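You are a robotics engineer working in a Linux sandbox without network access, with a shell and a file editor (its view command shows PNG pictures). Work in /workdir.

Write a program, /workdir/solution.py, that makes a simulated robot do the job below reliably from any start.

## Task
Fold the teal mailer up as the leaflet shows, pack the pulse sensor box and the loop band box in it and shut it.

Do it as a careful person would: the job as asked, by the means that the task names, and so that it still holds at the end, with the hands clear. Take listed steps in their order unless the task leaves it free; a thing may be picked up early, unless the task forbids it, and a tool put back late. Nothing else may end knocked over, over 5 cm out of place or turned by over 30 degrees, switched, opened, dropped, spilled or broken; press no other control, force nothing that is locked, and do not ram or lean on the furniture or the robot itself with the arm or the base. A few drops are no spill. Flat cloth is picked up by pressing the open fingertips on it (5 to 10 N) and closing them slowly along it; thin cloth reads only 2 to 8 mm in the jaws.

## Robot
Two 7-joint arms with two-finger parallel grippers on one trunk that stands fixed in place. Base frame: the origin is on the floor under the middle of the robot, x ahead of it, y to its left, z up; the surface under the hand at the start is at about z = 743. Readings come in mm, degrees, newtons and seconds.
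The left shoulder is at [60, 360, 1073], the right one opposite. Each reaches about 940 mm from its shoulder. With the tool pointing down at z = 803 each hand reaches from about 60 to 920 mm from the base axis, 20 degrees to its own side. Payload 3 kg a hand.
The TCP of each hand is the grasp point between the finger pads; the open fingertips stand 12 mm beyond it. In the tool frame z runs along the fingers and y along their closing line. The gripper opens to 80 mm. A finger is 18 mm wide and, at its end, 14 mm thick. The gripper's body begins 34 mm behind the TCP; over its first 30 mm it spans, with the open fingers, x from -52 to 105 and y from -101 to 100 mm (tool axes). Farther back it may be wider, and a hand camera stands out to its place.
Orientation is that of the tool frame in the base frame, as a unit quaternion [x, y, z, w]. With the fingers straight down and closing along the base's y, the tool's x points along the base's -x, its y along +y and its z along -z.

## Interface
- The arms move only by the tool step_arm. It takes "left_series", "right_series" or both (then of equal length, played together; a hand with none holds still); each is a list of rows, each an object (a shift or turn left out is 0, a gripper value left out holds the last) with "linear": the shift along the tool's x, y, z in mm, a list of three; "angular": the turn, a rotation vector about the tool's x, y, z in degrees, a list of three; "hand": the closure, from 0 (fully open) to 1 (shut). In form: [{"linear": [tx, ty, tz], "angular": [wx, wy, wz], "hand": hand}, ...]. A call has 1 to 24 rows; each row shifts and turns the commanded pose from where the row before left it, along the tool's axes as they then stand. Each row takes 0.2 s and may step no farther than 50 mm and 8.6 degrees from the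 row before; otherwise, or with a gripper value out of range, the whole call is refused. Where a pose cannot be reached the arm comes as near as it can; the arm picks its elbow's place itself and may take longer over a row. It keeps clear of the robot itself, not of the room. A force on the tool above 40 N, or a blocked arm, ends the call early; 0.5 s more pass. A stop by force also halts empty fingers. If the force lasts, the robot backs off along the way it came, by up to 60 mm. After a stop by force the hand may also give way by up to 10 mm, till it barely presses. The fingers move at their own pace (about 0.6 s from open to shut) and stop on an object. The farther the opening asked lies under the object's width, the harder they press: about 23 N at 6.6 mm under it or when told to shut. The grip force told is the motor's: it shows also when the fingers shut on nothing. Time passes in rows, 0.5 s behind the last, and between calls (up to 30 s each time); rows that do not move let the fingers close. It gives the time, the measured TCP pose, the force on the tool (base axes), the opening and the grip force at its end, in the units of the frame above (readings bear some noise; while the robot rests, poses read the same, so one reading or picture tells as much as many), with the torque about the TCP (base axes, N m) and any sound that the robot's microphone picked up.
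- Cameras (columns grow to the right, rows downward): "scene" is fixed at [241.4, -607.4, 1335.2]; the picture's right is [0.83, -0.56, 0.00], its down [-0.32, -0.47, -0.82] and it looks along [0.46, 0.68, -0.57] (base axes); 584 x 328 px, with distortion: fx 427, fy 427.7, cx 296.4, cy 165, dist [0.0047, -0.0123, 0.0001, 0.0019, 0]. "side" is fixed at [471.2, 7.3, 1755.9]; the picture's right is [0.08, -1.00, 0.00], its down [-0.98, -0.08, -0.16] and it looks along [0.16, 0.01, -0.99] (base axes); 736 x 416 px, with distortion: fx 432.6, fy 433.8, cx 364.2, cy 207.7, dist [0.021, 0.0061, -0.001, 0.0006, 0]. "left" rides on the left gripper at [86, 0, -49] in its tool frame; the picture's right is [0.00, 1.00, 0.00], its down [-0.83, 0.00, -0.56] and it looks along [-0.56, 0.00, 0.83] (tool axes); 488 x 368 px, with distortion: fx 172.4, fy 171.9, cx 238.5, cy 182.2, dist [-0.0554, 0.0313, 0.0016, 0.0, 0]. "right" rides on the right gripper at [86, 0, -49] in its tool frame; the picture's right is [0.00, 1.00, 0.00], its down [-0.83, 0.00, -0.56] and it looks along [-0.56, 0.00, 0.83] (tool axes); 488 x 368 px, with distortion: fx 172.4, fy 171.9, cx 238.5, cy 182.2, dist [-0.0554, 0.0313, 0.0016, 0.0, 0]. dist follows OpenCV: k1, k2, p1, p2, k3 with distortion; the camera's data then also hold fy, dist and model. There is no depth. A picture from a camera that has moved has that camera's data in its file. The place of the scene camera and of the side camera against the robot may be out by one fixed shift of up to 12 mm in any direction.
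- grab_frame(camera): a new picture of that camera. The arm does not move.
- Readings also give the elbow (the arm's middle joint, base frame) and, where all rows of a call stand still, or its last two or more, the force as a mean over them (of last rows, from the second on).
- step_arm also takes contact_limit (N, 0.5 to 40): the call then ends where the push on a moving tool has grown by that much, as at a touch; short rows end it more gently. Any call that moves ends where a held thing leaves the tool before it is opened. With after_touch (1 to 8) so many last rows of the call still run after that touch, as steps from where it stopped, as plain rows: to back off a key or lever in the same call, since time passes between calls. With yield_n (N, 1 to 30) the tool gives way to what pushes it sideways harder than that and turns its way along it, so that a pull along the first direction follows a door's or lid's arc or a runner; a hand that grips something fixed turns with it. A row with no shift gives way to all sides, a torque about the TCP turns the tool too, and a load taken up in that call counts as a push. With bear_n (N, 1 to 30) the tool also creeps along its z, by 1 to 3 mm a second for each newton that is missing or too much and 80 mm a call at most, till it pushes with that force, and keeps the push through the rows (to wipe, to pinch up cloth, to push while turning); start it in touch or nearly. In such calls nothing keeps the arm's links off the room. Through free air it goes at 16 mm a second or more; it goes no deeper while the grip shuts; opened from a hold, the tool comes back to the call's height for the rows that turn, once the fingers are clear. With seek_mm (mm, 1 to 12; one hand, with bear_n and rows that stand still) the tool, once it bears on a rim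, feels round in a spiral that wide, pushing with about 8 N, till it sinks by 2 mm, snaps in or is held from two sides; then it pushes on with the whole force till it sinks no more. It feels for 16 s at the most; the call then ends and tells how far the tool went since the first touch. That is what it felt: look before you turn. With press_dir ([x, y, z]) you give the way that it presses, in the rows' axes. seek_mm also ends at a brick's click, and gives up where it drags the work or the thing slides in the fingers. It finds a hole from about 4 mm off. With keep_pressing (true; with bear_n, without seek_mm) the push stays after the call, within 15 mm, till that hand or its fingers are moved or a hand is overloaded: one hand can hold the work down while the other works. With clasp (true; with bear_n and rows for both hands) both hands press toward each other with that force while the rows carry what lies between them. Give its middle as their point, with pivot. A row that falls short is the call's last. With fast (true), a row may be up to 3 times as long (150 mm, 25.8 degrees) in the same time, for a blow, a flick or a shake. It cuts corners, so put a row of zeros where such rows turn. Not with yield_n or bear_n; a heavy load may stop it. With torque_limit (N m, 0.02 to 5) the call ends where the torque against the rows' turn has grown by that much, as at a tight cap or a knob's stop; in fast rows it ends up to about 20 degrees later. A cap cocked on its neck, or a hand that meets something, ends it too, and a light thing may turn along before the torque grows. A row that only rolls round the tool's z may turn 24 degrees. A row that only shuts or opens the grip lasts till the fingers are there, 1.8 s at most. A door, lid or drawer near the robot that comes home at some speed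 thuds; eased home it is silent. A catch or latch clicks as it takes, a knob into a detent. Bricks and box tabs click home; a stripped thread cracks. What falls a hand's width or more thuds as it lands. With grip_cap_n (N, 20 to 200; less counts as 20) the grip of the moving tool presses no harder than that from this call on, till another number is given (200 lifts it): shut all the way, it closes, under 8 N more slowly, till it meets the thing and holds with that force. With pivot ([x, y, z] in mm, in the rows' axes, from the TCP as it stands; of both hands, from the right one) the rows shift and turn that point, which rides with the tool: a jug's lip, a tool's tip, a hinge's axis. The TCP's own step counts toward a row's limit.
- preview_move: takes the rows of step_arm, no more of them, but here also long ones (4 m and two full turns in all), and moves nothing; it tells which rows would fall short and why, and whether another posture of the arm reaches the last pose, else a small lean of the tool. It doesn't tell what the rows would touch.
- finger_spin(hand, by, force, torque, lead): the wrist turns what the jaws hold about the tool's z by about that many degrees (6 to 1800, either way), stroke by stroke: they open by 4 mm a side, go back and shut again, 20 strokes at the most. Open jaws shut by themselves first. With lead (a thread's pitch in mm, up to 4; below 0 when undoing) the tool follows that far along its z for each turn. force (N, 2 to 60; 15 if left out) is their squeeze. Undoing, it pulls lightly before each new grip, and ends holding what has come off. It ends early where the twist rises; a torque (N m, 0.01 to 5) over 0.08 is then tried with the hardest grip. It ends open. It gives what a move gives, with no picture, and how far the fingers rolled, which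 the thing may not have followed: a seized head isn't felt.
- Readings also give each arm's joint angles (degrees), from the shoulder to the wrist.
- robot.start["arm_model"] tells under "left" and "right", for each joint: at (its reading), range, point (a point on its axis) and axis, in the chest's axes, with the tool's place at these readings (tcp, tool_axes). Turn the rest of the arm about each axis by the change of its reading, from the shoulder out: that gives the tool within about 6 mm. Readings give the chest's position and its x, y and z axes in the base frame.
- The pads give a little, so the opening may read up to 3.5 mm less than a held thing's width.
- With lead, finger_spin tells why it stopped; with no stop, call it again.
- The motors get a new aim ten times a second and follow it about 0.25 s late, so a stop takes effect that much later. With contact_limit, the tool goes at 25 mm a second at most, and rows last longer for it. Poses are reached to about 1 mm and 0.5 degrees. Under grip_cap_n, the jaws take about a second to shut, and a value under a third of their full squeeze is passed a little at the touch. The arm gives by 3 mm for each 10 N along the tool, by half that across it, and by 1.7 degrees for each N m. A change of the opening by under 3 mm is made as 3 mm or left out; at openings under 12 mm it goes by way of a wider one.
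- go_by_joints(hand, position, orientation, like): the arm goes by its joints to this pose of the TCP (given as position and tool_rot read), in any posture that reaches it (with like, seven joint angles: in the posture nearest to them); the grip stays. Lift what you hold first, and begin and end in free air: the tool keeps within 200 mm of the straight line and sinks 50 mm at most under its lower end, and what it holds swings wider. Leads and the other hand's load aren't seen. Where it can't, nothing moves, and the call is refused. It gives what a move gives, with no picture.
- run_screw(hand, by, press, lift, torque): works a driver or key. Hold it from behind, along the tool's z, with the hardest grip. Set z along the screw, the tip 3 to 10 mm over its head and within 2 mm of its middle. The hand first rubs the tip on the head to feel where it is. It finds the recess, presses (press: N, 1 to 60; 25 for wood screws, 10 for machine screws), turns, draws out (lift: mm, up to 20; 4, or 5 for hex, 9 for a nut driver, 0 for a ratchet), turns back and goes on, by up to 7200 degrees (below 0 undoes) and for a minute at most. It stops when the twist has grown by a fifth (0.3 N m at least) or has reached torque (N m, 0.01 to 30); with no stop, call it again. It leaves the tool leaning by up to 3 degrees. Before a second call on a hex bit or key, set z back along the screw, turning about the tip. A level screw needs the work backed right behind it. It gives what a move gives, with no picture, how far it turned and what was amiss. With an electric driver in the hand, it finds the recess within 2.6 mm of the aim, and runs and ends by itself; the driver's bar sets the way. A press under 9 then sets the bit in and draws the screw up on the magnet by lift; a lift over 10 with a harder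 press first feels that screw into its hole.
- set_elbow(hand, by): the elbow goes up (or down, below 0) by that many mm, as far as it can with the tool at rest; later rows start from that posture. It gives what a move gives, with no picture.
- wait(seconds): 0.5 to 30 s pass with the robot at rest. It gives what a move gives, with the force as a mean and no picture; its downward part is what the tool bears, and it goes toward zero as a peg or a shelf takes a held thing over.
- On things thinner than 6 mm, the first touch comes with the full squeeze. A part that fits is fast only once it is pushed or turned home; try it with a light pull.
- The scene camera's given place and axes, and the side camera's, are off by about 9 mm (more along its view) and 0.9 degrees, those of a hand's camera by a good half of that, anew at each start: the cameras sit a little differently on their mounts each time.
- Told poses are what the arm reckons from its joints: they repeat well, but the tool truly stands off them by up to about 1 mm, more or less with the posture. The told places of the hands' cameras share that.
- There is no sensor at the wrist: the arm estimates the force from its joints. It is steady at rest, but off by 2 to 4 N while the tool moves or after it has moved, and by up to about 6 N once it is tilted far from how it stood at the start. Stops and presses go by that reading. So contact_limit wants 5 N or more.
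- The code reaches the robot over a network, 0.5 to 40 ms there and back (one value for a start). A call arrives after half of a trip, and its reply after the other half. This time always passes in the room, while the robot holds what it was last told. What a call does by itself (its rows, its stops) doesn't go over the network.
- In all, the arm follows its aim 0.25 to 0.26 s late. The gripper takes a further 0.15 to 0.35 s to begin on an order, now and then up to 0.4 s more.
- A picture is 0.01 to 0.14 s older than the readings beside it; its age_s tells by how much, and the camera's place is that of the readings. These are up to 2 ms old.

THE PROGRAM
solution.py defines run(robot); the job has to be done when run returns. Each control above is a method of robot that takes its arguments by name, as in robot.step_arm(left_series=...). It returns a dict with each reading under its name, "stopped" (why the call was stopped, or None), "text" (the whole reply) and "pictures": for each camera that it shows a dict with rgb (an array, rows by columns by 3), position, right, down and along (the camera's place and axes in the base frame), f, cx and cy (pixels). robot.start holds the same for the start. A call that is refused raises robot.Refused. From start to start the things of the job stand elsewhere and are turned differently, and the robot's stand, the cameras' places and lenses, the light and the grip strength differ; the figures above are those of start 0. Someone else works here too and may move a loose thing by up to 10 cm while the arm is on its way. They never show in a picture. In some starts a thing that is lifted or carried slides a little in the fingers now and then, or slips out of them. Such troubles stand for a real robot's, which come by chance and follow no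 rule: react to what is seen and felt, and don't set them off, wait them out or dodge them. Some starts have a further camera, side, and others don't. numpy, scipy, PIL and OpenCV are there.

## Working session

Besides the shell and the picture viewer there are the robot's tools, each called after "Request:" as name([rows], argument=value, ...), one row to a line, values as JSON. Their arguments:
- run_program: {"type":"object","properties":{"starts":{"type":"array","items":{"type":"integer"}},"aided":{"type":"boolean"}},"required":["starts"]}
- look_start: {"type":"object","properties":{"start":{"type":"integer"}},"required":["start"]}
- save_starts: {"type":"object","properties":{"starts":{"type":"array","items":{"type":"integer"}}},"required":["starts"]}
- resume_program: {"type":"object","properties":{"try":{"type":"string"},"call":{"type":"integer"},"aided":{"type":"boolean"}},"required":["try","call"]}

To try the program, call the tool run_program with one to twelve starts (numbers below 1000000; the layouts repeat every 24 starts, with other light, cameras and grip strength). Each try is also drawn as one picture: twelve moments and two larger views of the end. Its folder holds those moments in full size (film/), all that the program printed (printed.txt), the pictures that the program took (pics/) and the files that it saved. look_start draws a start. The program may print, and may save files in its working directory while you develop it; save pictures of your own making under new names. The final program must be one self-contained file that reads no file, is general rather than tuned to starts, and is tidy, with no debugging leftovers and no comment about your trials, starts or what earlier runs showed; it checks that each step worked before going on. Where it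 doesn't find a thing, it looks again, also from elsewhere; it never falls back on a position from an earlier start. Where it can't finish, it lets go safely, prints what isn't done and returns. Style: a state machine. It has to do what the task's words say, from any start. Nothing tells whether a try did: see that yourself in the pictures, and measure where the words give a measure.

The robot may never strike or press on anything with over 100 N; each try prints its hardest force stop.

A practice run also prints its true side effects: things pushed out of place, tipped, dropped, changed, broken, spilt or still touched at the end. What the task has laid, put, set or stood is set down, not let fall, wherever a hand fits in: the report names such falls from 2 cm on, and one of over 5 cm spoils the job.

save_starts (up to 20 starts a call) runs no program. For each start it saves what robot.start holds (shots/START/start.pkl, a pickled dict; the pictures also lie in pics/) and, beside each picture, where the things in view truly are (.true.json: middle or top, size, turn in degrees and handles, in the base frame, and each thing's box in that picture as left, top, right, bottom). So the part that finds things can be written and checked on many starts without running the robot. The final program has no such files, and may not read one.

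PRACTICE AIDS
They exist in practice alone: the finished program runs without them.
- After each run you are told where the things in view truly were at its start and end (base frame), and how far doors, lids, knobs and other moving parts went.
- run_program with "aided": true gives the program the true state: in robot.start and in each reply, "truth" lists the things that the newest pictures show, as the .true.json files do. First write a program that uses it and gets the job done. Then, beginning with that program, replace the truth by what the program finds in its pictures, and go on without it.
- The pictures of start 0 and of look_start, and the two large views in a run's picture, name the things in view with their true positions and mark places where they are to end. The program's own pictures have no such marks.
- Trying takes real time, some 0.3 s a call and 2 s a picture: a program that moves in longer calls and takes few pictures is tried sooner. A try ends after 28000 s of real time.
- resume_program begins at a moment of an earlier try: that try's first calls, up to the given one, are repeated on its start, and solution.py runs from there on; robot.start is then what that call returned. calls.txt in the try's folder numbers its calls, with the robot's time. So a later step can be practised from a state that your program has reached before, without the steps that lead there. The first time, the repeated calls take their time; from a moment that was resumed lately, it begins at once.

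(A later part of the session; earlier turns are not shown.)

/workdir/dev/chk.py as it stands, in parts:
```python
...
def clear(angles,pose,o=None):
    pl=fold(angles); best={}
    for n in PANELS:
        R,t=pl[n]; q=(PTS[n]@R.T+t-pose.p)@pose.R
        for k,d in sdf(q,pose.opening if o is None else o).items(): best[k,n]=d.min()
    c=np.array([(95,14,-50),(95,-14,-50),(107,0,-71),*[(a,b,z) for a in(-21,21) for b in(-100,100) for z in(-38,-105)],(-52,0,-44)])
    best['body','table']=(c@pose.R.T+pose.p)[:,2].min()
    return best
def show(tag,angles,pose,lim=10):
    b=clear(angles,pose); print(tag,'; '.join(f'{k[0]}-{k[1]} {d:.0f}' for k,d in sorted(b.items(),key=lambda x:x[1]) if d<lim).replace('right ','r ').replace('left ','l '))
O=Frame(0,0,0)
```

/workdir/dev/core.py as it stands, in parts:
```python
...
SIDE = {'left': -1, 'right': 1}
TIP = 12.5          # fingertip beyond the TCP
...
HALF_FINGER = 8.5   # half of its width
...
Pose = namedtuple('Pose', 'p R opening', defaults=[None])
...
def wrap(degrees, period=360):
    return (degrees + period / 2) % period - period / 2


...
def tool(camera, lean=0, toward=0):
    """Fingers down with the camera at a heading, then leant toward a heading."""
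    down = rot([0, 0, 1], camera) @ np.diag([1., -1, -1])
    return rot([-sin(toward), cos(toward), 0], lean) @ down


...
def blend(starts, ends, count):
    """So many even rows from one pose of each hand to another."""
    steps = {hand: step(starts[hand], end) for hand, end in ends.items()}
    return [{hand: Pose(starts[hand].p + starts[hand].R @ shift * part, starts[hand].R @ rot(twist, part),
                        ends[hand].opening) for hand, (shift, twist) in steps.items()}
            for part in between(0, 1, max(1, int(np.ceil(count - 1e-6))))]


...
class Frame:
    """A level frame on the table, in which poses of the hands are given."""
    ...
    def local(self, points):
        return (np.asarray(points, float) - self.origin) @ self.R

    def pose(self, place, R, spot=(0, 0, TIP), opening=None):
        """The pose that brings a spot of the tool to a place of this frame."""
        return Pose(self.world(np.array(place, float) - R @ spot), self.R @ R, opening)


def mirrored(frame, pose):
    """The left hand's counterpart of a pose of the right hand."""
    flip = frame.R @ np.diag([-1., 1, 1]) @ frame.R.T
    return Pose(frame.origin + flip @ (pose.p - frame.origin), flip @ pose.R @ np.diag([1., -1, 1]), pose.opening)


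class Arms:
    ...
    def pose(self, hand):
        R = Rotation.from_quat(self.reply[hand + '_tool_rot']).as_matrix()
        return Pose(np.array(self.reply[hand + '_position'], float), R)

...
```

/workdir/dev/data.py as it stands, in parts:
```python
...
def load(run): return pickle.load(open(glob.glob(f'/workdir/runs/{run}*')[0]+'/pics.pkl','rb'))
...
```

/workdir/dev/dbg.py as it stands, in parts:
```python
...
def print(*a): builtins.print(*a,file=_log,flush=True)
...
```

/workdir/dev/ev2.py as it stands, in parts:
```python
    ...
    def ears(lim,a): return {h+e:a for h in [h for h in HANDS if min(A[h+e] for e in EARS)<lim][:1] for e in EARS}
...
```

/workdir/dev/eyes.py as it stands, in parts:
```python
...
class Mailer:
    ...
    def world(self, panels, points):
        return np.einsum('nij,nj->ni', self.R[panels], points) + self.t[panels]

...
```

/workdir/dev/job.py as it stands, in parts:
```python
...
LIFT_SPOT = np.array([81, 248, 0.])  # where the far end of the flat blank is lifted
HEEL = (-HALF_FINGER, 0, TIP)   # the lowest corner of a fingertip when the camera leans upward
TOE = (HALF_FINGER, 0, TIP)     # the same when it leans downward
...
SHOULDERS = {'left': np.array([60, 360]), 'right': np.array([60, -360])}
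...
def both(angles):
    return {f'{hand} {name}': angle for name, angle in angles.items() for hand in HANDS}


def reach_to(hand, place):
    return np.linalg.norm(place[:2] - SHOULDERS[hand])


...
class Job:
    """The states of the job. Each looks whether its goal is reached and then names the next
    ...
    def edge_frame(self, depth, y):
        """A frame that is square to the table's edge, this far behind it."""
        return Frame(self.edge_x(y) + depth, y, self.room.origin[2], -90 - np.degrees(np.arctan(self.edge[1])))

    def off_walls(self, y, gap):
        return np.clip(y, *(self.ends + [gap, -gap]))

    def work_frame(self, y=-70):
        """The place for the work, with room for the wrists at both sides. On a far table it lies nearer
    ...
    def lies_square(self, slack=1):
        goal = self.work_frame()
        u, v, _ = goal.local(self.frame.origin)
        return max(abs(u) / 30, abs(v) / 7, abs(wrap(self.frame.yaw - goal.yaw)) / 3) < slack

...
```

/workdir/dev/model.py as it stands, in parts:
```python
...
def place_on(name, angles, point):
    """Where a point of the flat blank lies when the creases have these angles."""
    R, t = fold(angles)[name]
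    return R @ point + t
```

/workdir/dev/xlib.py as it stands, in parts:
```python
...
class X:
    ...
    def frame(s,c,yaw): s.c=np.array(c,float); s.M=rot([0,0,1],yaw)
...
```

```bash
cd /workdir && tail -40 runs/090_start214/log.txt | cut -c1-220; cat dev/dbg.py; cat dev/mk
```

```text
115 see 0.81 at [652.6 -70.2 749.8] -105.3 err 0.1 0.6 y-0.3  : B28 L1
115 == raise_front t=174 | B29
115 == arrange t=174 | B29
118 pressed llag -0.6,0.6,3.4 rlag -0.5,-0.0,2.8 | 
  ~ 119 teal mailer [653. -70. 751.] -> [667. -70. 751.] hand 188 last seen 119
120 == arrange t=184 llag 0.1,-1.0,0.2 | moved 0,-3,-1 y-2 t0 | B27
125 see 0.81 at [667.3 -69.9 749.8] -97.3 err -0.1 0.3 y-0.3  :
125 == raise_back t=190 | B27
125 == raise_front t=190 | B27
133 turned llag -0.4,1.7,5.0 rlag 0.8,0.6,1.1 rgrip 13.8/4N | moved -1,7,-1 y2 t0 | F95 lf-4
135 == raise_front t=217 llag -0.9,-0.6,-1.1 rlag 0.5,1.3,-1.0 | moved -1,6,-1 y2 t0 | F46 B27
140 see 0.78 at [673.3 -69.8 749.8] -95.1 err -0.2 0.3 y-0.1  : F47
140 == crease_front t=225 | F46 B27
149 held llag -0.2,1.8,6.5 rlag -0.9,0.5,6.9 | moved -0,4,-1 y1 t0 | F149 lf-32 rf-32
151 == crease_front t=279 llag 0.6,-0.3,-1.2 rlag 0.2,-0.3,0.7 | moved -1,4,0 y1 t0 | F89 B27 lf-15 rf-15
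156 see 0.85 at [677.3 -69.6 749.8] -94.2 err 0.6 0.3 y-0.2  : F88 lf-15 rf-12
156 == crease_back t=287 | F89 B27 lf-15 rf-15
  ! 160 right hand out of reach, approached as far as the arm can: row 10 (row 10: the arm is stretched; short by 31.0 mm and 0.0 degrees)
160 =TROUBLE | F89 B27 lf-15 rf-15?
  in crease_back:self.fly({'right': [self.behind_lid(start + 20, 110), self.b [14. 48.  1. 95. 57. 45. 55.] [-5. 89. 42. 28. 13. 44.  9.]
Trouble with standing the back wall up: a move ended early: out of reach
163 == crease_back t=305 llag 0.3,-0.0,-6.5 | F89 B27 lf-15 rf-15?
169 see 0.86 at [677.8 -69.6 749.8] -94.3 err 0.6 0.8 y-0.3  : B27 lb-1 rb-1
  ! 173 right hand out of reach, approached as far as the arm can: row 10 (row 10: the arm is stretched; short by 30.0 mm and 0.0 degrees)
173 =TROUBLE | F89 B26 lf-15 rf-15?
  in crease_back:self.fly({'right': [self.behind_lid(start + 20, 110), self.b [14. 48.  1. 95. 57. 45. 55.] [ 2. 86. 16. 25. 43. 48.  3.]
Trouble with standing the back wall up: a move ended early: out of reach
176 == crease_back t=330 llag 1.0,-0.1,-8.0 rlag 0.6,-0.9,-1.1 | F89 B26 lf-15 rf-15?
181 see 0.85 at [678.  -69.7 749.8] -94.3 err -0.4 1.0 y-0.3  : B27 lb-1 rb-1
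  ! 185 right hand out of reach, approached as far as the arm can: row 10 (row 10: the arm is stretched; short by 21.0 mm and 0.0 degrees)
185 =TROUBLE | F89 B26 lf-15 rf-15?
  in crease_back:self.fly({'right': [self.behind_lid(start + 20, 110), self.b [15. 48.  0. 95. 58. 46. 55.] [ 0. 86. 24. 27. 35. 46.  5.]
Trouble with standing the back wall up: a move ended early: out of reach
188 == crease_back t=353 llag 0.6,-0.7,-7.6 rlag 1.0,-0.2,-1.4 | F89 B26 lf-15 rf-15?
193 see 0.85 at [678.2 -69.6 749.8] -94.4 err 0.5 0.3 y-0.4  : B27 lb-0 rb-1
  ! 197 right hand out of reach, approached as far as the arm can: row 10 (row 10: the arm is stretched; short by 31.0 mm and 0.0 degrees)
197 =TROUBLE | F89 B26 lf-15 rf-15?
  in crease_back:self.fly({'right': [self.behind_lid(start + 20, 110), self.b [15. 48. -1. 95. 58. 46. 55.] [ 2. 86. 17. 26. 42. 48.  4.]
Trouble with standing the back wall up: a move ended early: out of reach
Not done: standing the back wall up; bending the ears; folding the ears in; raising the sides; rolling the sides in; packing the boxes; folding the lid's wings; shutting the lid
import sys, pickle, base64, builtins, traceback, re
np.set_printoptions(suppress=True,linewidth=200)
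_log=open('log.txt','w')
def print(*a): builtins.print(*a,file=_log,flush=True)
TRACE=[]
class Spy:
    def __init__(s,r): s.r=r; s.start=r.start; s.Refused=r.Refused; s.calls=0; s.T={}; s.seen={}; s.pics=[]; s.note(r.start)
    def note(s,r):
        if 'left_position' in r:
            s.last=r
            for h in HANDS:
                TRACE.append((s.calls,s.__dict__.get('state'),h,r[h+'_joint angles'],r[h+'_elbow'],r[h+'_position']))
        s.clock=s.calls+1; N={t['name'].replace('teal mailer ',''):t for t in r.get('truth') or []}
        if 'teal mailer' in N and not N['teal mailer']['tilt']:
            m=N['teal mailer']; f=Frame(*m['centre'],m['yaw']); L=dict(N)
            def put(n,a):
                if n not in N: N[n]={'now':a}
            for h in HANDS:
                for c,p,g in ((' front ear','front wall',-1),(' back ear','back wall',1),(' lid wing','lid',1)):
                    if h+c in L and (p!='lid' or 'back wall' in N):
                        a=np.array(L[h+c]['axis'])@f.R*-SIDE[h]; put(p,np.degrees(np.arctan2(g*a[2],a[1]))%360-(N['back wall']['now'] if p=='lid' else 0) if abs(a[2])>.1 or a[1]<0 else 0)
                if h+' wall top' in L: q=f.local(L[h+' wall top']['pivot']); put(h+' outer wall',np.degrees(np.arctan2(q[2],abs(q[0])-SIDE_U)))
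        for n in (*BOXES,'teal mailer'):
            if n in N and n in s.T:
                a,b=np.array(s.T[n]['centre']),np.array(N[n]['centre']); near=min(np.linalg.norm(np.array(s.last[h+'_position'])-c) for h in HANDS for c in (a,b))
                if np.linalg.norm(a-b)>(12 if n=='teal mailer' else 8) and near>25: print('  ~',s.calls,n,a,'->',b,'hand',round(near),'last seen',s.seen[n])
        for n,t in N.items(): s.T[n]=t; s.seen[n]=s.clock
    def __getattr__(s,n):
        def f(**k):
            r=getattr(s.r,n)(**k)
            s.calls+=1
            if n!='preview_move': s.note(r)
            if n=='grab_frame': s.pics.append((s.calls,k['camera'],r['pictures'][k['camera']],{n:{**t,'age':s.clock-(s.seen[n] or 0)} for n,t in s.T.items()},s.state,{a:b for a,b in s.last.items() if a.endswith(('_position','_tool_rot','_width'))}))
            if n in('step_arm','wait'):
                ex=[l for l in r['text'].split('\n') if not l.startswith(('left_','right_','clock','chest','stops so')) and 'joints allow' not in l and l.strip()]
                if ex: print('  !',s.calls,' | '.join(ex)[:200])
            return r
        return f
AB={'front wall':'F','back wall':'B','lid':'L','tuck flap':'T'}
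for a in HANDS:
    for b,c in (('front ear','f'),('back ear','b'),('outer wall','o'),('wall top','t'),('inner wall','i'),('lid wing','w')): AB[a+' '+b]=a[0]+c
LAG={}; ANG={}
def say(self,tag,m=None):
    if m is not None:
        T=self.robot.T; o=f'{self.robot.calls} {tag} at {m.frame.origin.round(1)} {m.frame.yaw:.1f} '
        if 'teal mailer' in T:
            t=T['teal mailer']; d=-m.frame.local(t['centre']); o+=f"err {d[0]:.1f} {d[1]:.1f} y{wrap(m.frame.yaw-t['yaw']):.1f} "+' '.join(f"{AB[n]}{m.angles[n]:.0f}/{T[n]['now']:.0f}" for n in AB if n in T and self.robot.clock-(self.robot.seen[n] or 0)<4 and abs(m.angles[n]-T[n]['now'])>4)
        return print(o,':',*(f'{AB[n]}{m.angles[n]:.0f}' for n in AB if abs(m.angles[n]-self.angles[n])>3.5 or n in self.meant))
    T=self.robot.T; A=self.arms; out=[f'{self.robot.calls} {tag}']
    for h in HANDS:
        g=A.lag(h)@(self.frame or self.room).R
        if abs(g).max()>.7 and abs(g-LAG.get(h,0)).max()>.8: out.append(h[0]+'lag '+','.join(f'{x:.1f}' for x in g)); LAG[h]=g
        if abs(g).max()<=.7: LAG[h]=0
        if A.reply[h+'_grip_force']>1.5 and A.opening(h)>.2: out.append(f"{h[0]}grip {A.opening(h)}/{A.reply[h+'_grip_force']:.0f}N")
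    if 'teal mailer' in T:
        m=T['teal mailer']; d=(self.frame or self.room).local(m['centre']); dy=wrap(m['yaw']-(self.frame or self.room).yaw)
        if abs(d[:2]).max()>1.2 or abs(dy)>.9 or m['tilt']: out.append(f"| moved {d[0]:.0f},{d[1]:.0f},{d[2]-2:.0f} y{dy:.0f} t{m['tilt']}")
        out.append('| '+' '.join(f"{AB[n]}{T[n]['now']:.0f}"+('' if self.robot.seen[n]==self.robot.clock else '?') for n in AB if n in T and abs(T[n]['now']-(0 if tag[0]=='=' else ANG.get(n,0)))>1.5))
        ANG.update({n:T[n]['now'] for n in AB if n in T and abs(T[n]['now']-ANG.get(n,0))>1.5})
    print(*out)
Job.say=say
real_run=run
class Stop(BaseException): pass
def run(robot):
    global Job
    spy=Spy(robot); count={}; skip=('robot','arms','go','fly','views','seen_at'); Real=Job
    class Job(Real):
        def __init__(s,r):
            Real.__init__(s,r); s.first=None
            if MEM:
                m=pickle.loads(base64.b64decode(MEM)); spy.calls=m['calls']
                vars(s).update(m['job']); s.first=OPT.get('state',m['state']); s.room=Frame(*s.room); s.frame=s.frame and Frame(*s.frame); s.boxes={n:Box(Frame(*b[0]),*b[1:]) for n,b in s.boxes.items()}
                s.arms.aim={h:Pose(*p) for h,p in m['aim'].items()}; s.arms.table=s.room.origin[2]
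                spy.T={**m['T'],**spy.T}; spy.seen={**{n:None for n in m['T']},**spy.seen}
    def wrapped(state):
        def f(job):
            if job.first: n,job.first=job.first,None; return n
            count[state]=count.get(state,0)+1; spy.state=state; F=lambda v:v and (*v.origin,v.yaw)
            J={**{k:v for k,v in vars(job).items() if k not in skip},'room':F(job.room),'frame':F(job.frame),'boxes':{n:(F(b[0]),*b[1:]) for n,b in job.boxes.items()}}
            pickle.dump(dict(state=state,calls=spy.calls,T=spy.T,aim={h:tuple(p) for h,p in job.arms.aim.items()},job=J),open(f'mem_{state}{count[state] if count[state]>1 else ""}.pkl','wb'))
            job.say(f"== {state} t={job.arms.reply['clock']:.0f}")
            if state==OPT.get('stop'): raise Stop
            try: return getattr(Real,state)(job)
            except Trouble: job.say('=TROUBLE'); print('  in',' > '.join(f'{t.name}:{t.line[:60]}' for t in traceback.extract_tb(sys.exc_info()[2])[1:3] if t.name not in('go','fly')),*[np.round(job.arms.reply[h+'_joint angles']) for h in HANDS]); raise
        return f
    for n in STATES: setattr(Job,n,wrapped(n))
    try: real_run(spy)
    except Stop: pass
    except Exception: print('CRASH',traceback.format_exc()[-900:])
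    pickle.dump(spy.pics,open('pics.pkl','wb')); pickle.dump(TRACE,open('trace.pkl','wb'))
#!/usr/bin/env python3
"""mk [exp.py] [RUN STATE] [stop=STATE] [truth=0]: build solution.py with the dev harness"""
import sys,pickle,base64
a=sys.argv[1:]; opt=dict(x.split('=') for x in a if '=' in x); a=[x for x in a if '=' not in x]
exp=[x for x in a if x.endswith('.py')]; a=[x for x in a if x not in exp]
R=lambda f:open('/workdir/dev/'+f).read()
src=R('core.py')+R('model.py')+R('eyes.py')+R('job.py')
if a!=['final']:
    mem=None
    if a:
        raw=open(f'/workdir/runs/{a[0]}/mem_{a[1]}.pkl','rb').read(); mem=base64.b64encode(raw); print('resume',a[0],'call',pickle.loads(raw)['calls'])
    src+=f'\nMEM={mem!r}\nOPT={opt!r}\n'+R('dbg.py')+''.join(map(R,exp))
if a==['final']: src=''.join(l for l in src.splitlines(True) if not l.strip().startswith('self.say(')).rstrip()+'\n'
compile(src,'s','exec'); open('/workdir/solution.py','w').write(src)
```

```bash
cd /workdir && cat dev/chk.py && cat > /tmp/t.py <<'E'
R_=lambda f:open('/workdir/dev/'+f).read()
exec(R_('core.py')+R_('model.py')+R_('eyes.py')+R_('job.py'))
def stretch(h,p,R):
    d=(p-210*R[:,2]-[*SHOULDERS[h],1073])@R
    return np.hypot(d[2],np.hypot(*d[:2])-88)
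f=Frame(678,-69.6,749.8,-94.3)
for v in (248,242):
 for lean in (55,62):
  for swing in (-24,-30,-36,-42):
    o=[]
    for a,out in ((40,110),(20,40),(20,0),(30,0),(50,0)):
        place=place_on('back wall',{'back wall':a},np.array([81+out,v,0.]))
        p=f.pose(place,tool(swing-90,lean,swing),(HALF_FINGER,-40,TIP-20),80)
        o.append((round(stretch('right',p.p,p.R)),round(reach_to('right',f.world(place)))))
    print(v,lean,swing,o)
E
python3 /tmp/t.py
```

```text
for f in ('core','model','eyes','job'): exec(open(f'/workdir/dev/{f}.py').read())
np.set_printoptions(suppress=True,linewidth=200,precision=1)
PTS={}
for n,p in PANELS.items():
    o=p.outline; g=np.mgrid[o[:,0].min():o[:,0].max():5,o[:,1].min():o[:,1].max():5].reshape(2,-1).T
    g=[q for q in g if cv2.pointPolygonTest(o.astype('f4'),tuple(map(float,q)),0)>0]
    e=[np.linspace(a,b,int(np.linalg.norm(a-b)/2)+2) for a,b in zip(o,np.roll(o,1,0))]
    g=np.vstack(e+g); PTS[n]=np.c_[g,np.full(len(g),1.5)]
def bx(q,lo,hi):
    d=np.maximum(np.array(lo)-q,q-np.array(hi)); return np.linalg.norm(np.maximum(d,0),axis=1)+np.minimum(d.max(1),0)
def sdf(q,o):
    y=abs(q[:,1])-o/2; th=np.interp(q[:,2],[-25,-5,12],[24,14.5,13.5]); f=np.c_[q[:,0],np.where(y>th/2,y-th+13.5,np.minimum(y,6.7)),q[:,2]]
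    r=np.c_[np.hypot(q[:,0],q[:,1]),0*y,q[:,2]]
    return dict(finger=bx(f,(-8.7,0,-34),(8.7,13.5,12.3)),body=np.minimum(bx(q,(-18,-97,-105),(18,97,-34)),bx(q,(-21,-102,-105),(21,102,-41))),
      block=bx(q,(-52,-17,-79),(0,17,-44)),cam=np.minimum(bx(q,(76,-14,-84),(107,14,-50)),bx(q,(20,-8,-98),(80,8,-68))),link=bx(r,(-43,-99,-297),(44,99,-105)))
def clear(angles,pose,o=None):
    pl=fold(angles); best={}
    for n in PANELS:
        R,t=pl[n]; q=(PTS[n]@R.T+t-pose.p)@pose.R
        for k,d in sdf(q,pose.opening if o is None else o).items(): best[k,n]=d.min()
    c=np.array([(95,14,-50),(95,-14,-50),(107,0,-71),*[(a,b,z) for a in(-21,21) for b in(-100,100) for z in(-38,-105)],(-52,0,-44)])
    best['body','table']=(c@pose.R.T+pose.p)[:,2].min()
    return best
def show(tag,angles,pose,lim=10):
    b=clear(angles,pose); print(tag,'; '.join(f'{k[0]}-{k[1]} {d:.0f}' for k,d in sorted(b.items(),key=lambda x:x[1]) if d<lim).replace('right ','r ').replace('left ','l '))
O=Frame(0,0,0)
248 55 -24 [(670, 812), (717, 859), (724, 870), (706, 856), (659, 816)]
248 55 -30 [(660, 812), (709, 859), (716, 870), (698, 856), (651, 816)]
248 55 -36 [(652, 812), (702, 859), (711, 870), (692, 856), (645, 816)]
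248 55 -42 [(645, 812), (697, 859), (706, 870), (687, 856), (640, 816)]
248 62 -24 [(665, 812), (712, 859), (719, 870), (700, 856), (652, 816)]
248 62 -30 [(654, 812), (703, 859), (710, 870), (692, 856), (644, 816)]
248 62 -36 [(645, 812), (696, 859), (704, 870), (685, 856), (637, 816)]
248 62 -42 [(638, 812), (691, 859), (700, 870), (680, 856), (632, 816)]
242 55 -24 [(665, 807), (712, 853), (719, 864), (701, 851), (656, 812)]
242 55 -30 [(656, 807), (704, 853), (711, 864), (694, 851), (648, 812)]
242 55 -36 [(647, 807), (697, 853), (706, 864), (687, 851), (641, 812)]
242 55 -42 [(641, 807), (692, 853), (701, 864), (683, 851), (636, 812)]
242 62 -24 [(661, 807), (707, 853), (714, 864), (695, 851), (649, 812)]
242 62 -30 [(650, 807), (698, 853), (705, 864), (687, 851), (640, 812)]
242 62 -36 [(641, 807), (691, 853), (699, 864), (681, 851), (634, 812)]
242 62 -42 [(634, 807), (686, 853), (695, 864), (676, 851), (629, 812)]
```

```bash
cd /workdir && cat > /tmp/t.py <<'E'
exec(open('/workdir/dev/chk.py').read())
for swing in (0,-24,-40):
    for a,out,B in ((40,110,27),(30,75,27),(20,40,27),(20,20,27),(20,0,27),(27,0,27),(40,0,40)):
        place=place_on('back wall',{'back wall':a},np.array([81+out,248,0.]))
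        p=O.pose(place,tool(swing-90,55,swing),(HALF_FINGER,-40,TIP-20),80)
        show(f'{swing} {a} {out} B{B}',{'back wall':B,'front wall':89},p,8)
E
python3 /tmp/t.py
```

```text
0 40 110 B27 
0 30 75 B27 
0 20 40 B27 
0 20 20 B27 
0 20 0 B27 
0 27 0 B27 finger-tuck flap 1
0 40 0 B40 finger-tuck flap 1
-24 40 110 B27 
-24 30 75 B27 
-24 20 40 B27 
-24 20 20 B27 
-24 20 0 B27 
-24 27 0 B27 finger-tuck flap 1; body-r lid wing 2
-24 40 0 B40 body-r lid wing -2; finger-tuck flap 1
-40 40 110 B27 
-40 30 75 B27 
-40 20 40 B27 
-40 20 20 B27 body-r lid wing 2
-40 20 0 B27 body-r lid wing -11; body-tuck flap 7
-40 27 0 B27 body-r lid wing -9; finger-tuck flap 1
-40 40 0 B40 body-r lid wing -4; finger-tuck flap 1
```

```bash
cd /workdir && LIM=670 DO="
def wf(self,y=-70):
    y=self.off_walls(y,540)
    a=self.angles['back wall']
    d,t=(30,11) if a<83 else (50,0)
    f=self.edge_frame(d,y); return Frame(*f.origin,f.yaw-t)
J.work_frame=wf
def be(s):
    s.look()
    return Job.bend_ears(s) if s.lies_square() else 'arrange'
J.bend_ears=be
" python3 dev/far.py; grep -n "see\|==" runs/077_start141/log.txt | head -40 | cut -c1-150
```

```text
work [650. -70. 750.] -106 depth 30
arrange r (702, 872, -115, 814) fly(poses([frame], 50))
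arrange r (708, 872, -115, 773) fly(poses([frame], 9), speed=100)
arrange r (710, 872, -115, 766) go(poses([frame], 0), speed=8)
arrange r (705, 868, -121, 764) go(poses(route, 0), speed=40)
raise_back r (696, 880, -205, 840) fly({'left': [seesaw(60), seesaw(8)], 'right': [scoop(30, 32), scoop(1
raise_back r (690, 881, -204, 837) go({'right': [scoop(12, swing) for swing in between(32, 0, 4)]}, turn=
bend_ears l (705, 799, 62, 789) fly(each([poke(end, 175, 102), poke(end, 129, 102)], worker))
bend_ears l (698, 792, 63, 789) go(each(arc, worker), speed=35)
crease_ears l (676, 713, 34, 790) fly(each([nudge(end, 122, 68), nudge(end, 86, 68)], worker))
crease_ears l (672, 709, 40, 790) go(each([nudge(end, 86, 55), nudge(end, 86, 64), nudge(end, 122, 64)],
done 36
1:0 == survey t=0 | moved 649,62,-1 y-28 t0 | 
2:15 see 0.81 0.79 at [649.   61.6 738.9] -28.0 err 0.2 -0.3 y-0.0  :
3:15 == clear_space t=20 | 
4:  ~ 17 loop band box [ 638. -261.  748.] -> [ 666. -298.  748.] hand 46 last seen 17
7:34 == clear_space t=40 | 
8:34 == arrange t=40 | 
9:39 see 0.79 at [649.   61.8 738.9] -28.0 err 0.1 -0.2 y-0.0  :
11:  ~ 43 teal mailer [649.  62. 741.] -> [627. -47. 741.] hand 97 last seen 43
12:  ~ 44 teal mailer [627. -47. 741.] -> [613. -29. 741.] hand 137 last seen 44
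13:45 == arrange t=63 llag 0.4,-0.3,-0.8 rlag 1.3,-1.7,-0.9 | moved 7,1,0 y9 t0 | 
14:50 see 0.82 at [612.7 -29.2 738.9] -74.0 err 0.4 0.6 y-0.0  :
16:  ~ 54 teal mailer [613. -29. 741.] -> [587. -17. 741.] hand 183 last seen 54
17:55 == arrange t=80 llag -0.4,-0.7,-0.4 | moved 0,11,0 y6 t0 | 
18:60 see 0.81 at [586.2 -16.3 738.9] -85.8 err 0.3 0.2 y0.2  :
20:65 == arrange t=95 rlag -0.8,0.2,-0.5 | moved -0,7,0 y2 t0 | 
21:70 see 0.81 at [581.6 -15.1 738.9] -90.0 err 0.1 -0.4 y0.0  :
22:70 == raise_back t=101 | 
23:  ~ 73 teal mailer [582. -15. 741.] -> [579. -16. 756.] hand 116 last seen 73
27:82 == raise_back t=134 | moved -1,-8,0 y-2 t0 | B29
28:87 see 0.79 at [574.6 -14.9 738.9] -92.0 err 0.8 0.7 y0.0  : B29 L2
29:87 == raise_front t=140 | B29
32:98 == raise_front t=169 llag -0.0,-0.5,-0.9 | moved -1,3,0 y1 t0 | F46 B27
33:104 see 0.74 at [578.6 -15.  738.9] -91.1 err 1.0 0.7 y-0.1  : F47
34:104 == crease_front t=178 | F46 B27
36:115 == crease_front t=233 rlag 0.6,-0.5,1.0 | moved -2,4,0 y1 t0 | F90 B27 lf-20 rf-20
37:120 see 0.78 at [583.8 -14.2 738.9] -90.2 err 1.2 0.8 y-0.2  : F88 lf-16 rf-18
38:120 == crease_back t=241 | F90 B27 lf-20 rf-20
41:134 == crease_back t=305 llag 0.5,-0.1,1.2 rlag -0.3,2.0,1.0 | moved -1,1,0 y0 t0 | F87 B92 lf-20 lb-26 rf-20? rb-26
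42:139 see 0.84 at [585.9 -13.3 738.9] -89.8 err 0.3 0.9 y0.2  : B92 lb-25 rb-26
43:139 == bend_ears t=312 | F87 B92 lf-20 lb-26 rf-20 rb-26
48:150 == bend_ears t=339 rlag 0.1,0.2,-1.0 | moved -0,0,0 y-1 t0 | F87 B87 lf40 lb42 rf-20 rb-26?
49:156 see 0.81 at [586.4 -13.5 738.9] -90.3 err 0.5 0.4 y0.7  : F85 B87 lf39 lb42
54:167 == bend_ears t=375 llag 0.2,-0.8,-0.6 | F86 B87 lf40 lb42? rf40 rb40
55:172 see 0.77 at [586.7 -13.6 738.9] -89.8 err 0.6 0.7 y0.2  : F85 rf39 rb41
56:172 == crease_ears t=382 | F87 B88 lf40 lb42 rf40 rb40
59:185 == crease_ears t=437 | moved 1,0,0 y-0 t0 | F91 B92 lf86 lb85 rf40 rb40
60:190 see 0.76 at [587.5 -15.2 738.9] -89.9 err 0.2 0.5 y0.1  : F89 B92 lf84 lb87
63:203 == crease_ears t=500 rlag -1.0,-0.1,-0.3 | moved -3,-1,0 y-0 t0 | F91 B92 lf86 lb85 rf83 rb84
64:208 see 0.74 at [587.4 -13.  738.9] -90.1 err 1.0 1.4 y-0.1 lo-4/0 li5/0 : F89 rf84 rb82
65:208 == raise_sides t=507 | moved -1,-1,0 y0 t0 | F91 B92 lf86 lb85 rf83 rb84
```

```bash
cd /workdir && dev/rep job.py <<'E'
        if self.angles['back wall'] > 20:
            depth, turn = max(depth, 50), 0
=====
        if self.angles['back wall'] > 83:
            depth, turn = max(depth, 50), 0
#####
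        to the edge, and turned to the right for as long as the right hand has to reach the flat tuck flap."""
=====
        to the edge, and turned to the right for as long as the right hand has to reach under the tuck flap."""
#####
        if self.angles['back wall'] > 83:
            return 'bend_ears'
=====
        if self.angles['back wall'] > 83:
            return 'bend_ears' if self.lies_square(2) else 'arrange'
E
LIM=695 python3 dev/far.py; cat > /tmp/t.py <<'E'
exec(open('/workdir/dev/chk.py').read())
A={'back wall':92,'front wall':88,**both({'front ear':-20,'back ear':-26})}
for turn in (0,8,-5):
  f=Frame(0,0,0,-90-turn); sq=Frame(0,0,0,-90)
  for hand,side in SIDE.items():
    for R,spot in ((tool(180,20,180),TOE),(tool(side*115,20,-side*65),HEEL)):
        a=sq.pose([215,-100,160],tool(176,72,-4),opening=80); sb=sq.pose([260,-40,130],tool(-120,20,0),opening=80)
        if side<0: a=mirrored(sq,a); sb=mirrored(sq,sb)
        P=[a]+[O.pose([*f.world([side*193,0,0])[:2],w],R,spot,10) for w in (50,0,68)]+[sb]
        out=[]
        for p,q in zip(P,P[1:]):
            best=min((d,k) for r in blend({'h':p},{'h':q},12) for k,d in clear(A,Pose(f.local(r['h'].p),f.R.T@r['h'].R),40).items() if 'inner' not in k[1])
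            out.append(f'{best[0]:.0f} {best[1][0]}-{best[1][1]}')
        print(turn,hand,spot[0],out)
E
python3 /tmp/t.py; grep -h "== bend_ears" -B1 runs/0{69,76,80}*/log.txt | head -0; cat dev/stand.py
```

```text
work [651. -70. 750.] -106 depth 31
arrange r (702, 872, -115, 814) fly(poses([frame], 50))
arrange r (708, 872, -115, 773) fly(poses([frame], 9), speed=100)
arrange r (710, 872, -115, 766) go(poses([frame], 0), speed=8)
arrange r (705, 868, -121, 764) go(poses(route, 0), speed=40)
raise_back r (697, 881, -205, 840) fly({'left': [seesaw(60), seesaw(8)], 'right': [scoop(30, 32), scoop(1
bend_ears l (705, 799, 62, 789) fly(each([poke(end, 175, 102), poke(end, 129, 102)], worker))
bend_ears l (698, 792, 63, 789) go(each(arc, worker), speed=35)
done 35
0 left 8.5 ['23 body-left lid wing', '-1 finger-left wall top', '4 finger-left wall top', '35 body-left lid wing']
0 left -8.5 ['18 body-left lid wing', '4 finger-left wall top', '9 finger-left wall top', '18 body-left lid wing']
0 right 8.5 ['23 body-right lid wing', '-1 finger-right wall top', '4 finger-right wall top', '35 body-right lid wing']
0 right -8.5 ['18 body-right lid wing', '4 finger-right wall top', '9 finger-right wall top', '18 body-right lid wing']
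8 left 8.5 ['21 body-left lid wing', '-1 finger-left wall top', '4 finger-left wall top', '30 body-left lid wing']
8 left -8.5 ['28 body-left lid wing', '5 finger-left wall top', '10 finger-left wall top', '25 body-left lid wing']
8 right 8.5 ['23 body-right lid wing', '-1 finger-right wall top', '4 finger-right wall top', '33 body-right lid wing']
8 right -8.5 ['8 body-right lid wing', '2 finger-right wall top', '7 finger-right wall top', '10 body-right lid wing']
-5 left 8.5 ['24 body-left lid wing', '-1 finger-left wall top', '4 finger-left wall top', '34 body-left lid wing']
-5 left -8.5 ['12 body-left lid wing', '3 finger-left wall top', '8 finger-left wall top', '13 body-left lid wing']
-5 right 8.5 ['22 body-right lid wing', '-1 finger-right wall top', '4 finger-right wall top', '34 body-right lid wing']
-5 right -8.5 ['24 body-right lid wing', '4 finger-right wall top', '10 finger-right wall top', '23 body-right lid wing']
import glob,json,numpy as np,collections,sys
D=collections.defaultdict(list)
for d in glob.glob('/workdir/shots/*'):
    s=int(d.split('/')[-1]); T={}
    for f in glob.glob(d+'/**/*.true.json',recursive=True):
        j=json.load(open(f)); j=j if isinstance(j,list) else j.get('things',j.get('truth'))
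        for t in j: T[t['name']]=t
    if 'teal mailer' in T:
        m=T['teal mailer']; D[s%24].append((s,*(m.get('centre') or m.get('middle')),m['yaw']))
n=0
for l in sorted(D):
    A=np.array(sorted(D[l])); med=np.median(A[:,1:3],0); n+=len(A)
    odd=[f'{s:.0f}:{x-med[0]:+.0f},{y-med[1]:+.0f}' for s,x,y,z,a in A if np.hypot(x-med[0],y-med[1])>5]
    if odd: print(l,med,*odd)
print(n)
```

```bash
cd /workdir && python3 dev/stand.py; cat > /tmp/t.py <<'E'
import glob,pickle
R_=lambda f:open('/workdir/dev/'+f).read()
exec(R_('core.py')+R_('model.py')+R_('eyes.py')+R_('job.py'))
for f in sorted(glob.glob('runs/0[678]*/mem_bend_ears.pkl')):
    M=pickle.load(open(f,'rb'))['job']
    if 'ends' not in M: continue
    j=Job.__new__(Job); vars(j).update(M); j.room=Frame(*j.room); j.frame=Frame(*j.frame)
    g=j.work_frame(); u,v,_=g.local(j.frame.origin); dy=wrap(j.frame.yaw-g.yaw)
    r=reach_to('right', j.edge_frame(85, j.off_walls(-70,540)).world(LIFT_SPOT))
    s=int(f.split('start')[1].split('/')[0])
    print(f[5:8],s,'L',s%24,f'reach {r:.0f} u{u:.0f} v{v:.0f} y{dy:.0f} left {reach_to("left",j.frame.world([-146,102,0])):.0f}', '' if j.lies_square(2) else '<<<',end=' | ')
E
python3 /tmp/t.py
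```

```text
22 [696.   36.5] 22:-77,-18 214:+77,+18
25
068 28 L 4 reach 712 u-8 v12 y-1 left 654  | 068 31 L 7 reach 774 u-1 v11 y4 left 619  | 068 33 L 9 reach 759 u1 v10 y3 left 623  | 068 42 L 18 reach 760 u-3 v11 y3 left 625  | 069 75 L 3 reach 771 u-12 v12 y-0 left 635  | 069 77 L 5 reach 754 u-2 v15 y4 left 647 <<< | 069 78 L 6 reach 749 u-3 v11 y2 left 650  | 069 80 L 8 reach 746 u-2 v8 y3 left 640  | 069 82 L 10 reach 726 u-4 v7 y2 left 632  | 069 83 L 11 reach 742 u-3 v8 y3 left 620  | 069 85 L 13 reach 720 u-3 v11 y2 left 642  | 069 86 L 14 reach 736 u-7 v20 y3 left 646 <<< | 069 87 L 15 reach 745 u-1 v8 y3 left 635  | 069 88 L 16 reach 733 u-5 v5 y1 left 643  | 069 89 L 17 reach 732 u-2 v10 y3 left 630  | 069 93 L 21 reach 827 u-1 v20 y2 left 662 <<< | 074 126 L 6 reach 750 u-1 v11 y1 left 651  | 076 130 L 10 reach 727 u-2 v13 y-0 left 645  | 076 131 L 11 reach 741 u-4 v9 y3 left 618  | 076 132 L 12 reach 764 u0 v6 y3 left 658  | 076 133 L 13 reach 720 u-1 v9 y1 left 643  | 076 134 L 14 reach 734 u-5 v10 y1 left 644  | 076 135 L 15 reach 742 u-5 v15 y4 left 639 <<< | 076 136 L 16 reach 734 u-3 v9 y3 left 644  | 076 137 L 17 reach 732 u-0 v6 y3 left 628  | 076 138 L 18 reach 761 u-3 v11 y3 left 628  | 076 139 L 19 reach 751 u-2 v11 y0 left 675  | 076 140 L 20 reach 776 u-0 v7 y3 left 688  | 077 141 L 21 reach 828 u-1 v11 y-3 left 667  | 077 145 L 1 reach 814 u-2 v12 y-3 left 723  | 077 150 L 6 reach 750 u-7 v19 y4 left 648 <<< | 077 164 L 20 reach 776 u-3 v10 y4 left 685  | 077 165 L 21 reach 825 u1 v8 y-2 left 663  | 077 189 L 21 reach 828 u0 v9 y-2 left 661  | 080 200 L 8 reach 745 u-3 v14 y4 left 643 <<< | 080 201 L 9 reach 759 u-2 v11 y4 left 620  | 080 202 L 10 reach 726 u-2 v7 y1 left 636  | 080 203 L 11 reach 743 u-4 v8 y2 left 620  | 080 204 L 12 reach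 764 u-3 v5 y3 left 655  | 080 205 L 13 reach 720 u-6 v7 y-4 left 653  | 080 206 L 14 reach 733 u-6 v13 y1 left 645  | 080 207 L 15 reach 744 u-3 v10 y4 left 633  | 080 208 L 16 reach 734 u-3 v12 y3 left 646  | 080 209 L 17 reach 731 u-2 v11 y4 left 628  | 080 210 L 18 reach 760 u-3 v13 y3 left 627  | 080 211 L 19 reach 751 u-3 v13 y-0 left 679  | 
```

```bash
cd /workdir && dev/rep job.py <<'E'
            depth, turn = max(depth, 50), 0
=====
            depth, turn = max(depth, 50), -turn / 3
#####
        """The place for the work, with room for the wrists at both sides. On a far table it lies nearer
        to the edge, and turned to the right for as long as the right hand has to reach under the tuck flap."""
=====
        """The place for the work, with room for the wrists at both sides. On a far table it lies nearer to the
        edge, and turned: first for the right hand to reach the tuck flap, then for the left one to reach its ears."""
#####
            return 'bend_ears' if self.lies_square(2) else 'arrange'
=====
            return 'bend_ears'
#####
            return 'crease_ears'
        self.meant = {'front wall': 85,
=====
            return 'crease_ears'
        if reach_to(worker[0], self.frame.world([SIDE[worker[0]] * 146, 102, 0])) > 770 and not self.lies_square():
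            return 'arrange'
        self.meant = {'front wall': 85,
#####
    'raise_back': (6, 'raising the back wall'),
    'raise_front': (5, 'raising the front wall'),
    'crease_front': (4, 'standing the front wall up'),
    'crease_back': (4, 'standing the back wall up'),
=====
    'raise_back': (7, 'raising the back wall'),
    'raise_front': (6, 'raising the front wall'),
    'crease_front': (5, 'standing the front wall up'),
    'crease_back': (5, 'standing the back wall up'),
E
LIM=680 python3 dev/far.py; dev/mk 090_start214 raise_front
```

```text
work [651. -70. 750.] -106 depth 31
arrange r (702, 872, -115, 814) fly(poses([frame], 50))
arrange r (708, 872, -115, 773) fly(poses([frame], 9), speed=100)
arrange r (710, 872, -115, 766) go(poses([frame], 0), speed=8)
arrange r (705, 868, -121, 764) go(poses(route, 0), speed=40)
raise_back r (697, 881, -205, 840) fly({'left': [seesaw(60), seesaw(8)], 'right': [scoop(30, 32), scoop(1
raise_back r (690, 881, -204, 837) go({'right': [scoop(12, swing) for swing in between(32, 0, 4)]}, turn=
bend_ears l (684, 790, 70, 789) fly(each([poke(end, 175, 102), poke(end, 129, 102)], worker))
done 36
resume 090_start214 call 115
```

Request:
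resume_program(try="090_start214", call=115, aided=true)

```text
start 214: the program ran to its end; ended at 757 s after 260 calls; force stops 1, the hardest at 52 N; side effects: none; picture: runs/091_start214/film.png
truly, at the start (base frame, mm): teal mailer middle [773.0, 54.0, 751.0], turned -61.0 degrees; pulse sensor box middle [821.0, 321.0, 759.0], turned 117.0 degrees; teal mailer inside top [776.0, 56.0, 753.0], turned -61.0 degrees; loop band box middle [739.0, -363.0, 758.0], turned 117.0 degrees; teal mailer left inner wall middle [677.0, 225.0, 751.0], turned to 0.0 degrees (shut 90.0, open 0.0); teal mailer left front ear middle [640.0, 116.0, 751.0], turned to -0.0 degrees (shut 90.0, open 0.0); teal mailer left wall top middle [693.0, 196.0, 751.0], turned to 0.0 degrees (shut 90.0, open 0.0); teal mailer left outer wall middle [710.0, 166.0, 751.0], turned to -0.0 degrees (shut 90.0, open 0.0); teal mailer left back ear middle [789.0, 200.0, 751.0], turned to 0.0 degrees (shut 90.0, open 0.0); teal mailer front wall middle [697.0, 11.0, 751.0], turned to 0.0 degrees (shut 90.0, open 0.0); teal mailer right front ear middle [757.0, -93.0, 751.0], turned to -0.0 degrees (shut 90.0, open 0.0); teal mailer back wall middle [849.0, 97.0, 751.0], turned to -0.0 degrees (shut 90.0, open 0.0); teal mailer left lid wing middle [870.0, 234.0, 751.0], turned to 0.0 degrees (shut 90.0, open 0.0); teal mailer right inner wall middle [869.0, -117.0, 751.0], turned to 0.0 degrees (shut 90.0, open 0.0); teal mailer right wall top middle [853.0, -88.0, 751.0], turned to 0.0 degrees (shut 90.0, open 0.0); teal mailer right outer wall middle [836.0, -58.0, 751.0], turned to -0.0 degrees (shut 90.0, open 0.0)
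truly, at the end (base frame, mm): teal mailer middle [631.0, -70.0, 751.0], turned -95.0 degrees; pulse sensor box middle [778.0, 451.0, 759.0], turned 117.0 degrees; teal mailer inside top [635.0, -70.0, 753.0], turned -95.0 degrees; loop band box middle [691.0, -456.0, 758.0], turned 116.0 degrees; teal mailer right lid wing middle [679.0, -184.0, 868.0], turned to 0.0 degrees (shut 90.0, open 0.0); teal mailer left lid wing middle [700.0, 33.0, 868.0], turned to -0.0 degrees (shut 90.0, open 0.0); teal mailer right inner wall middle [612.0, -265.0, 751.0], turned to 0.0 degrees (shut 90.0, open 0.0); teal mailer left inner wall middle [649.0, 125.0, 751.0], turned to 0.1 degrees (shut 90.0, open 0.0); teal mailer right wall top middle [615.0, -232.0, 751.0], turned to -0.0 degrees (shut 90.0, open 0.0); teal mailer left wall top middle [646.0, 92.0, 751.0], turned to -0.1 degrees (shut 90.0, open 0.0); teal mailer left front ear middle [609.0, 29.0, 780.0], turned to 85.5 degrees (shut 90.0, open 0.0); teal mailer right outer wall middle [619.0, -198.0, 751.0], turned to 0.0 degrees (shut 90.0, open 0.0); teal mailer left outer wall middle [643.0, 58.0, 751.0], turned to 0.0 degrees (shut 90.0, open 0.0); teal mailer right front ear middle [590.0, -163.0, 780.0], turned to 85.8 degrees (shut 90.0, open 0.0); teal mailer right back ear middle [654.0, -170.0, 781.0], turned to 83.1 degrees (shut 90.0, open 0.0); teal mailer left back ear middle [672.0, 22.0, 781.0], turned to 89.0 degrees (shut 90.0, open 0.0)
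truly, parts that move: teal mailer left inner wall turns from 90 (shut) to 0 (open) degrees: 0 at the start, 0 to 0.4 on the way, 0.1 at the end; teal mailer left front ear turns from 90 (shut) to 0 (open) degrees: -0 at the start, -44.6 to 143.5 on the way, 85.5 at the end; teal mailer left wall top turns from 90 (shut) to 0 (open) degrees: 0 at the start, -0.2 to 0.2 on the way, -0.1 at the end; teal mailer left outer wall turns from 90 (shut) to 0 (open) degrees: -0 at the start, -4 to 2.1 on the way, 0 at the end; teal mailer left back ear turns from 90 (shut) to 0 (open) degrees: 0 at the start, -38.7 to 150 on the way, 89 at the end; teal mailer front wall turns from 90 (shut) to 0 (open) degrees: 0 at the start, -0.5 to 152.3 on the way, 81 at the end; teal mailer right front ear turns from 90 (shut) to 0 (open) degrees: -0 at the start, -44.6 to 143.8 on the way, 85.8 at the end; teal mailer back wall turns from 90 (shut) to 0 (open) degrees: -0 at the start, -1.8 to 150.5 on the way, 82 at the end
```

```bash
cd /workdir && cat runs/091_start214/log.txt | cut -c1-220 | head -70
```

```text
115 == raise_front t=174 | B29
120 see 0.80 at [652.6 -70.2 749.8] -105.3 err 0.0 0.7 y-0.3  :
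128 turned llag -0.0,2.0,5.0 rlag -0.5,0.3,1.6 rgrip 12.0/5N | moved -0,4,0 y1 t0 | F98 lf-6
130 == raise_front t=209 | moved -1,3,-1 y1 t0 | F47 B28
135 see 0.79 at [656.3 -70.4 749.8] -104.0 err 0.3 0.4 y0.0  : F48
135 == crease_front t=216 | F47 B28
144 held llag -0.7,1.1,6.4 rlag -0.1,0.4,5.5 | moved -0,4,-1 y1 t0 | F152 lf-45 rf-45
146 == crease_front t=272 rlag 1.0,-0.6,0.5 | moved -0,3,-1 y1 t0 | F91 B28 lf-23 rf-23
151 see 0.86 at [659.8 -71.  749.8] -103.3 err -0.2 0.8 y-0.3  : F91 lf-23 rf-22
151 == crease_back t=280 | F91 B28 lf-23 rf-23
158 slid llag 0.3,1.7,6.4 rlag -1.5,0.7,1.6 | B134
162 held rlag -1.4,4.1,8.4 | B150 lb-39 rb-39
165 == crease_back t=344 rlag -1.9,4.0,2.3 | F91 B90 lf-23 lb-20 rf-23? rb-20
171 see 0.91 at [661.1 -70.9 749.8] -103.4 err -0.3 1.0 y-0.4  : B91 T3 lb-18 rb-19
171 == bend_ears t=352 | F91 B90 lf-23 lb-20? rf-23 rb-20
171 == arrange t=352 | F91 B90 lf-23 lb-20? rf-23 rb-20
174 pressed llag -0.3,0.3,3.4 rlag -0.2,-0.1,3.2 | 
176 == arrange t=362 rlag -0.9,-0.3,0.1 | moved 0,-5,-1 y-2 t0 | F91 B88 lf-23 lb-20 rf-23 rb-20
181 see 0.88 at [666.1 -69.4 749.8] -94.5 err -0.6 1.1 y-0.5  :
181 == raise_back t=368 | F91 B88 lf-23 lb-20 rf-23 rb-20
181 == raise_front t=368 | F91 B88 lf-23 lb-20 rf-23 rb-20
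181 == crease_front t=368 | F91 B88 lf-23 lb-20 rf-23 rb-20
181 == crease_back t=368 | F91 B88 lf-23 lb-20 rf-23 rb-20
181 == bend_ears t=368 | F91 B88 lf-23 lb-20 rf-23 rb-20
185 beside rlag -0.9,0.4,4.8 | F87
187 free llag 1.0,-1.1,0.1 | lf41
188 beside | 
190 free | lb39
192 == bend_ears t=395 rlag -0.4,-0.9,0.0 | F88 B87 lf41 lb39 rf-23 rb-20?
197 see 0.74 at [666.  -68.7 749.8] -94.9 err -0.4 1.0 y0.1  : F86 lf40 lb40
201 beside llag 0.8,0.9,4.8 | B86
203 free | rf39
204 beside | 
206 free | rb40
208 == bend_ears t=429 rlag -0.4,-0.8,-1.5 | F87 B87 lf41 lb39? rf39 rb40
213 see 0.68 at [666.1 -68.7 749.8] -94.5 err -0.4 1.1 y-0.5  : F86 rf39 rb40
213 == crease_ears t=436 | F87 B87 lf41 lb39 rf39 rb40
  ! 217 stopped in row 6 (right hand): the force on the tool passed its limit at 52 N (the readings are from after the stop); the commanded pose is now the measured one
219 pushed llag -1.8,-0.7,-0.8 rlag 2.4,1.5,4.6 | moved 7,-9,2 y4 t2 | B79 lf120 lb150 lo-4 ro2
221 back llag -1.3,-0.4,0.6 | moved 7,-10,-1 y4 t0 | F81 B73 lf71 lb89 lo0 ro-0
227 == crease_ears t=492 llag 0.8,-0.6,-0.4 rlag -0.1,-0.0,-1.4 | moved 6,-11,-1 y4 t0 | F87 B73 lf71 lb89 rf39 rb40
232 see 0.33 at [659.7 -74.2 749.8] -92.0 err 0.1 4.7 y-1.0 B80/73 lf62/71 : F85 B80 lf62 lb90
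237 see 0.79 at [655.6 -74.  749.8] -90.8 err -0.0 0.6 y0.2  : F87 B73 lf69 lb88
242 pushed llag -1.1,0.7,-0.0 rlag 0.4,1.0,4.7 | B75 lf144 lb136
244 back llag -0.7,0.4,1.2 | F83 lf86 lb89
250 == crease_ears t=560 llag 0.7,-0.8,0.2 rlag -0.2,0.0,-0.9 | F92 B91 lf86 lb89 rf39 rb40
256 see 0.46 at [655.9 -74.6 749.8] -90.7 err -0.4 0.9 y0.3 B73/91 : F90 lf84 lb92
261 pushed llag -2.1,1.4,5.2 rlag 0.9,1.0,0.2 | moved -4,2,2 y1 t2 | F88 B89 rf144 rb140 ro-2
263 back | moved -4,2,-1 y1 t0 | F81 B82 rf86 rb83 ro0
269 == crease_ears t=622 | moved -2,1,-1 y-0 t0 | F91 B91 lf86 lb89 rf86 rb83
274 see 0.48 at [657.4 -72.7 749.8] -90.6 err -0.3 0.4 y0.4 B74/91 : F89 rf83 rb86
274 == raise_sides t=629 | F91 B91 lf86 lb89 rf86 rb83
  ~ 279 teal mailer [656. -72. 751.] -> [631. -70. 751.] hand 209 last seen 279
281 == raise_sides t=642 | moved -3,-1,-1 y0 t0 | F91 B88 lf86 lb89 rf86 rb83
286 see 0.43 at [631.3 -69.8 749.8] -95.5 err -0.3 0.3 y-0.5 B76/88 :
291 see 0.35 at [631.4 -69.7 749.8] -95.4 err -0.3 0.3 y-0.4 B73/88 :
291 =TROUBLE | moved -3,-1,-1 y0 t0 | F91 B88 lf86 lb89 rf86 rb83
  in raise_sides:self.look() > look:raise Trouble('the mailer cannot be made out') [  4.  19.  -0. 124.  85.  71.  39.] [  1.  22. -15. 121.  75.  85.  36.]
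Trouble with raising the sides: the mailer cannot be made out
294 == raise_sides t=659 llag 0.6,-1.0,-0.0 rlag 0.0,-0.5,-0.9 | moved -3,-1,-1 y0 t0 | F91 B88 lf86 lb89 rf86 rb83
299 see 0.44 at [631.3 -69.8 749.8] -95.5 err -0.2 0.3 y-0.5 B75/88 lb93/89 :
304 see 0.35 at [631.4 -69.7 749.8] -95.4 err -0.3 0.4 y-0.4 B72/88 :
304 =TROUBLE llag -0.7,0.3,0.1 | moved -3,-1,-1 y0 t0 | F91 B88 lf86 lb89 rf86 rb83
  in raise_sides:self.look() > look:raise Trouble('the mailer cannot be made out') [  4.  19.   0. 125.  85.  70.  38.] [  2.  22. -16. 122.  76.  86.  36.]
Trouble with raising the sides: the mailer cannot be made out
307 == raise_sides t=675 llag 0.7,-0.9,-0.3 | moved -3,-1,-1 y0 t0 | F91 B88 lf86 lb89 rf86 rb83
312 see 0.42 at [631.2 -69.6 749.8] -95.5 err -0.4 0.2 y-0.5 B76/88 :
317 see 0.35 at [631.3 -69.7 749.8] -95.4 err -0.3 0.2 y-0.4 B74/88 :
317 =TROUBLE | moved -3,-1,-1 y0 t0 | F91 B88 lf86 lb89 rf86 rb83
  in raise_sides:self.look() > look:raise Trouble('the mailer cannot be made out') [  1.  19.   3. 125.  85.  70.  38.] [  0.  22. -15. 122.  75.  86.  36.]
```

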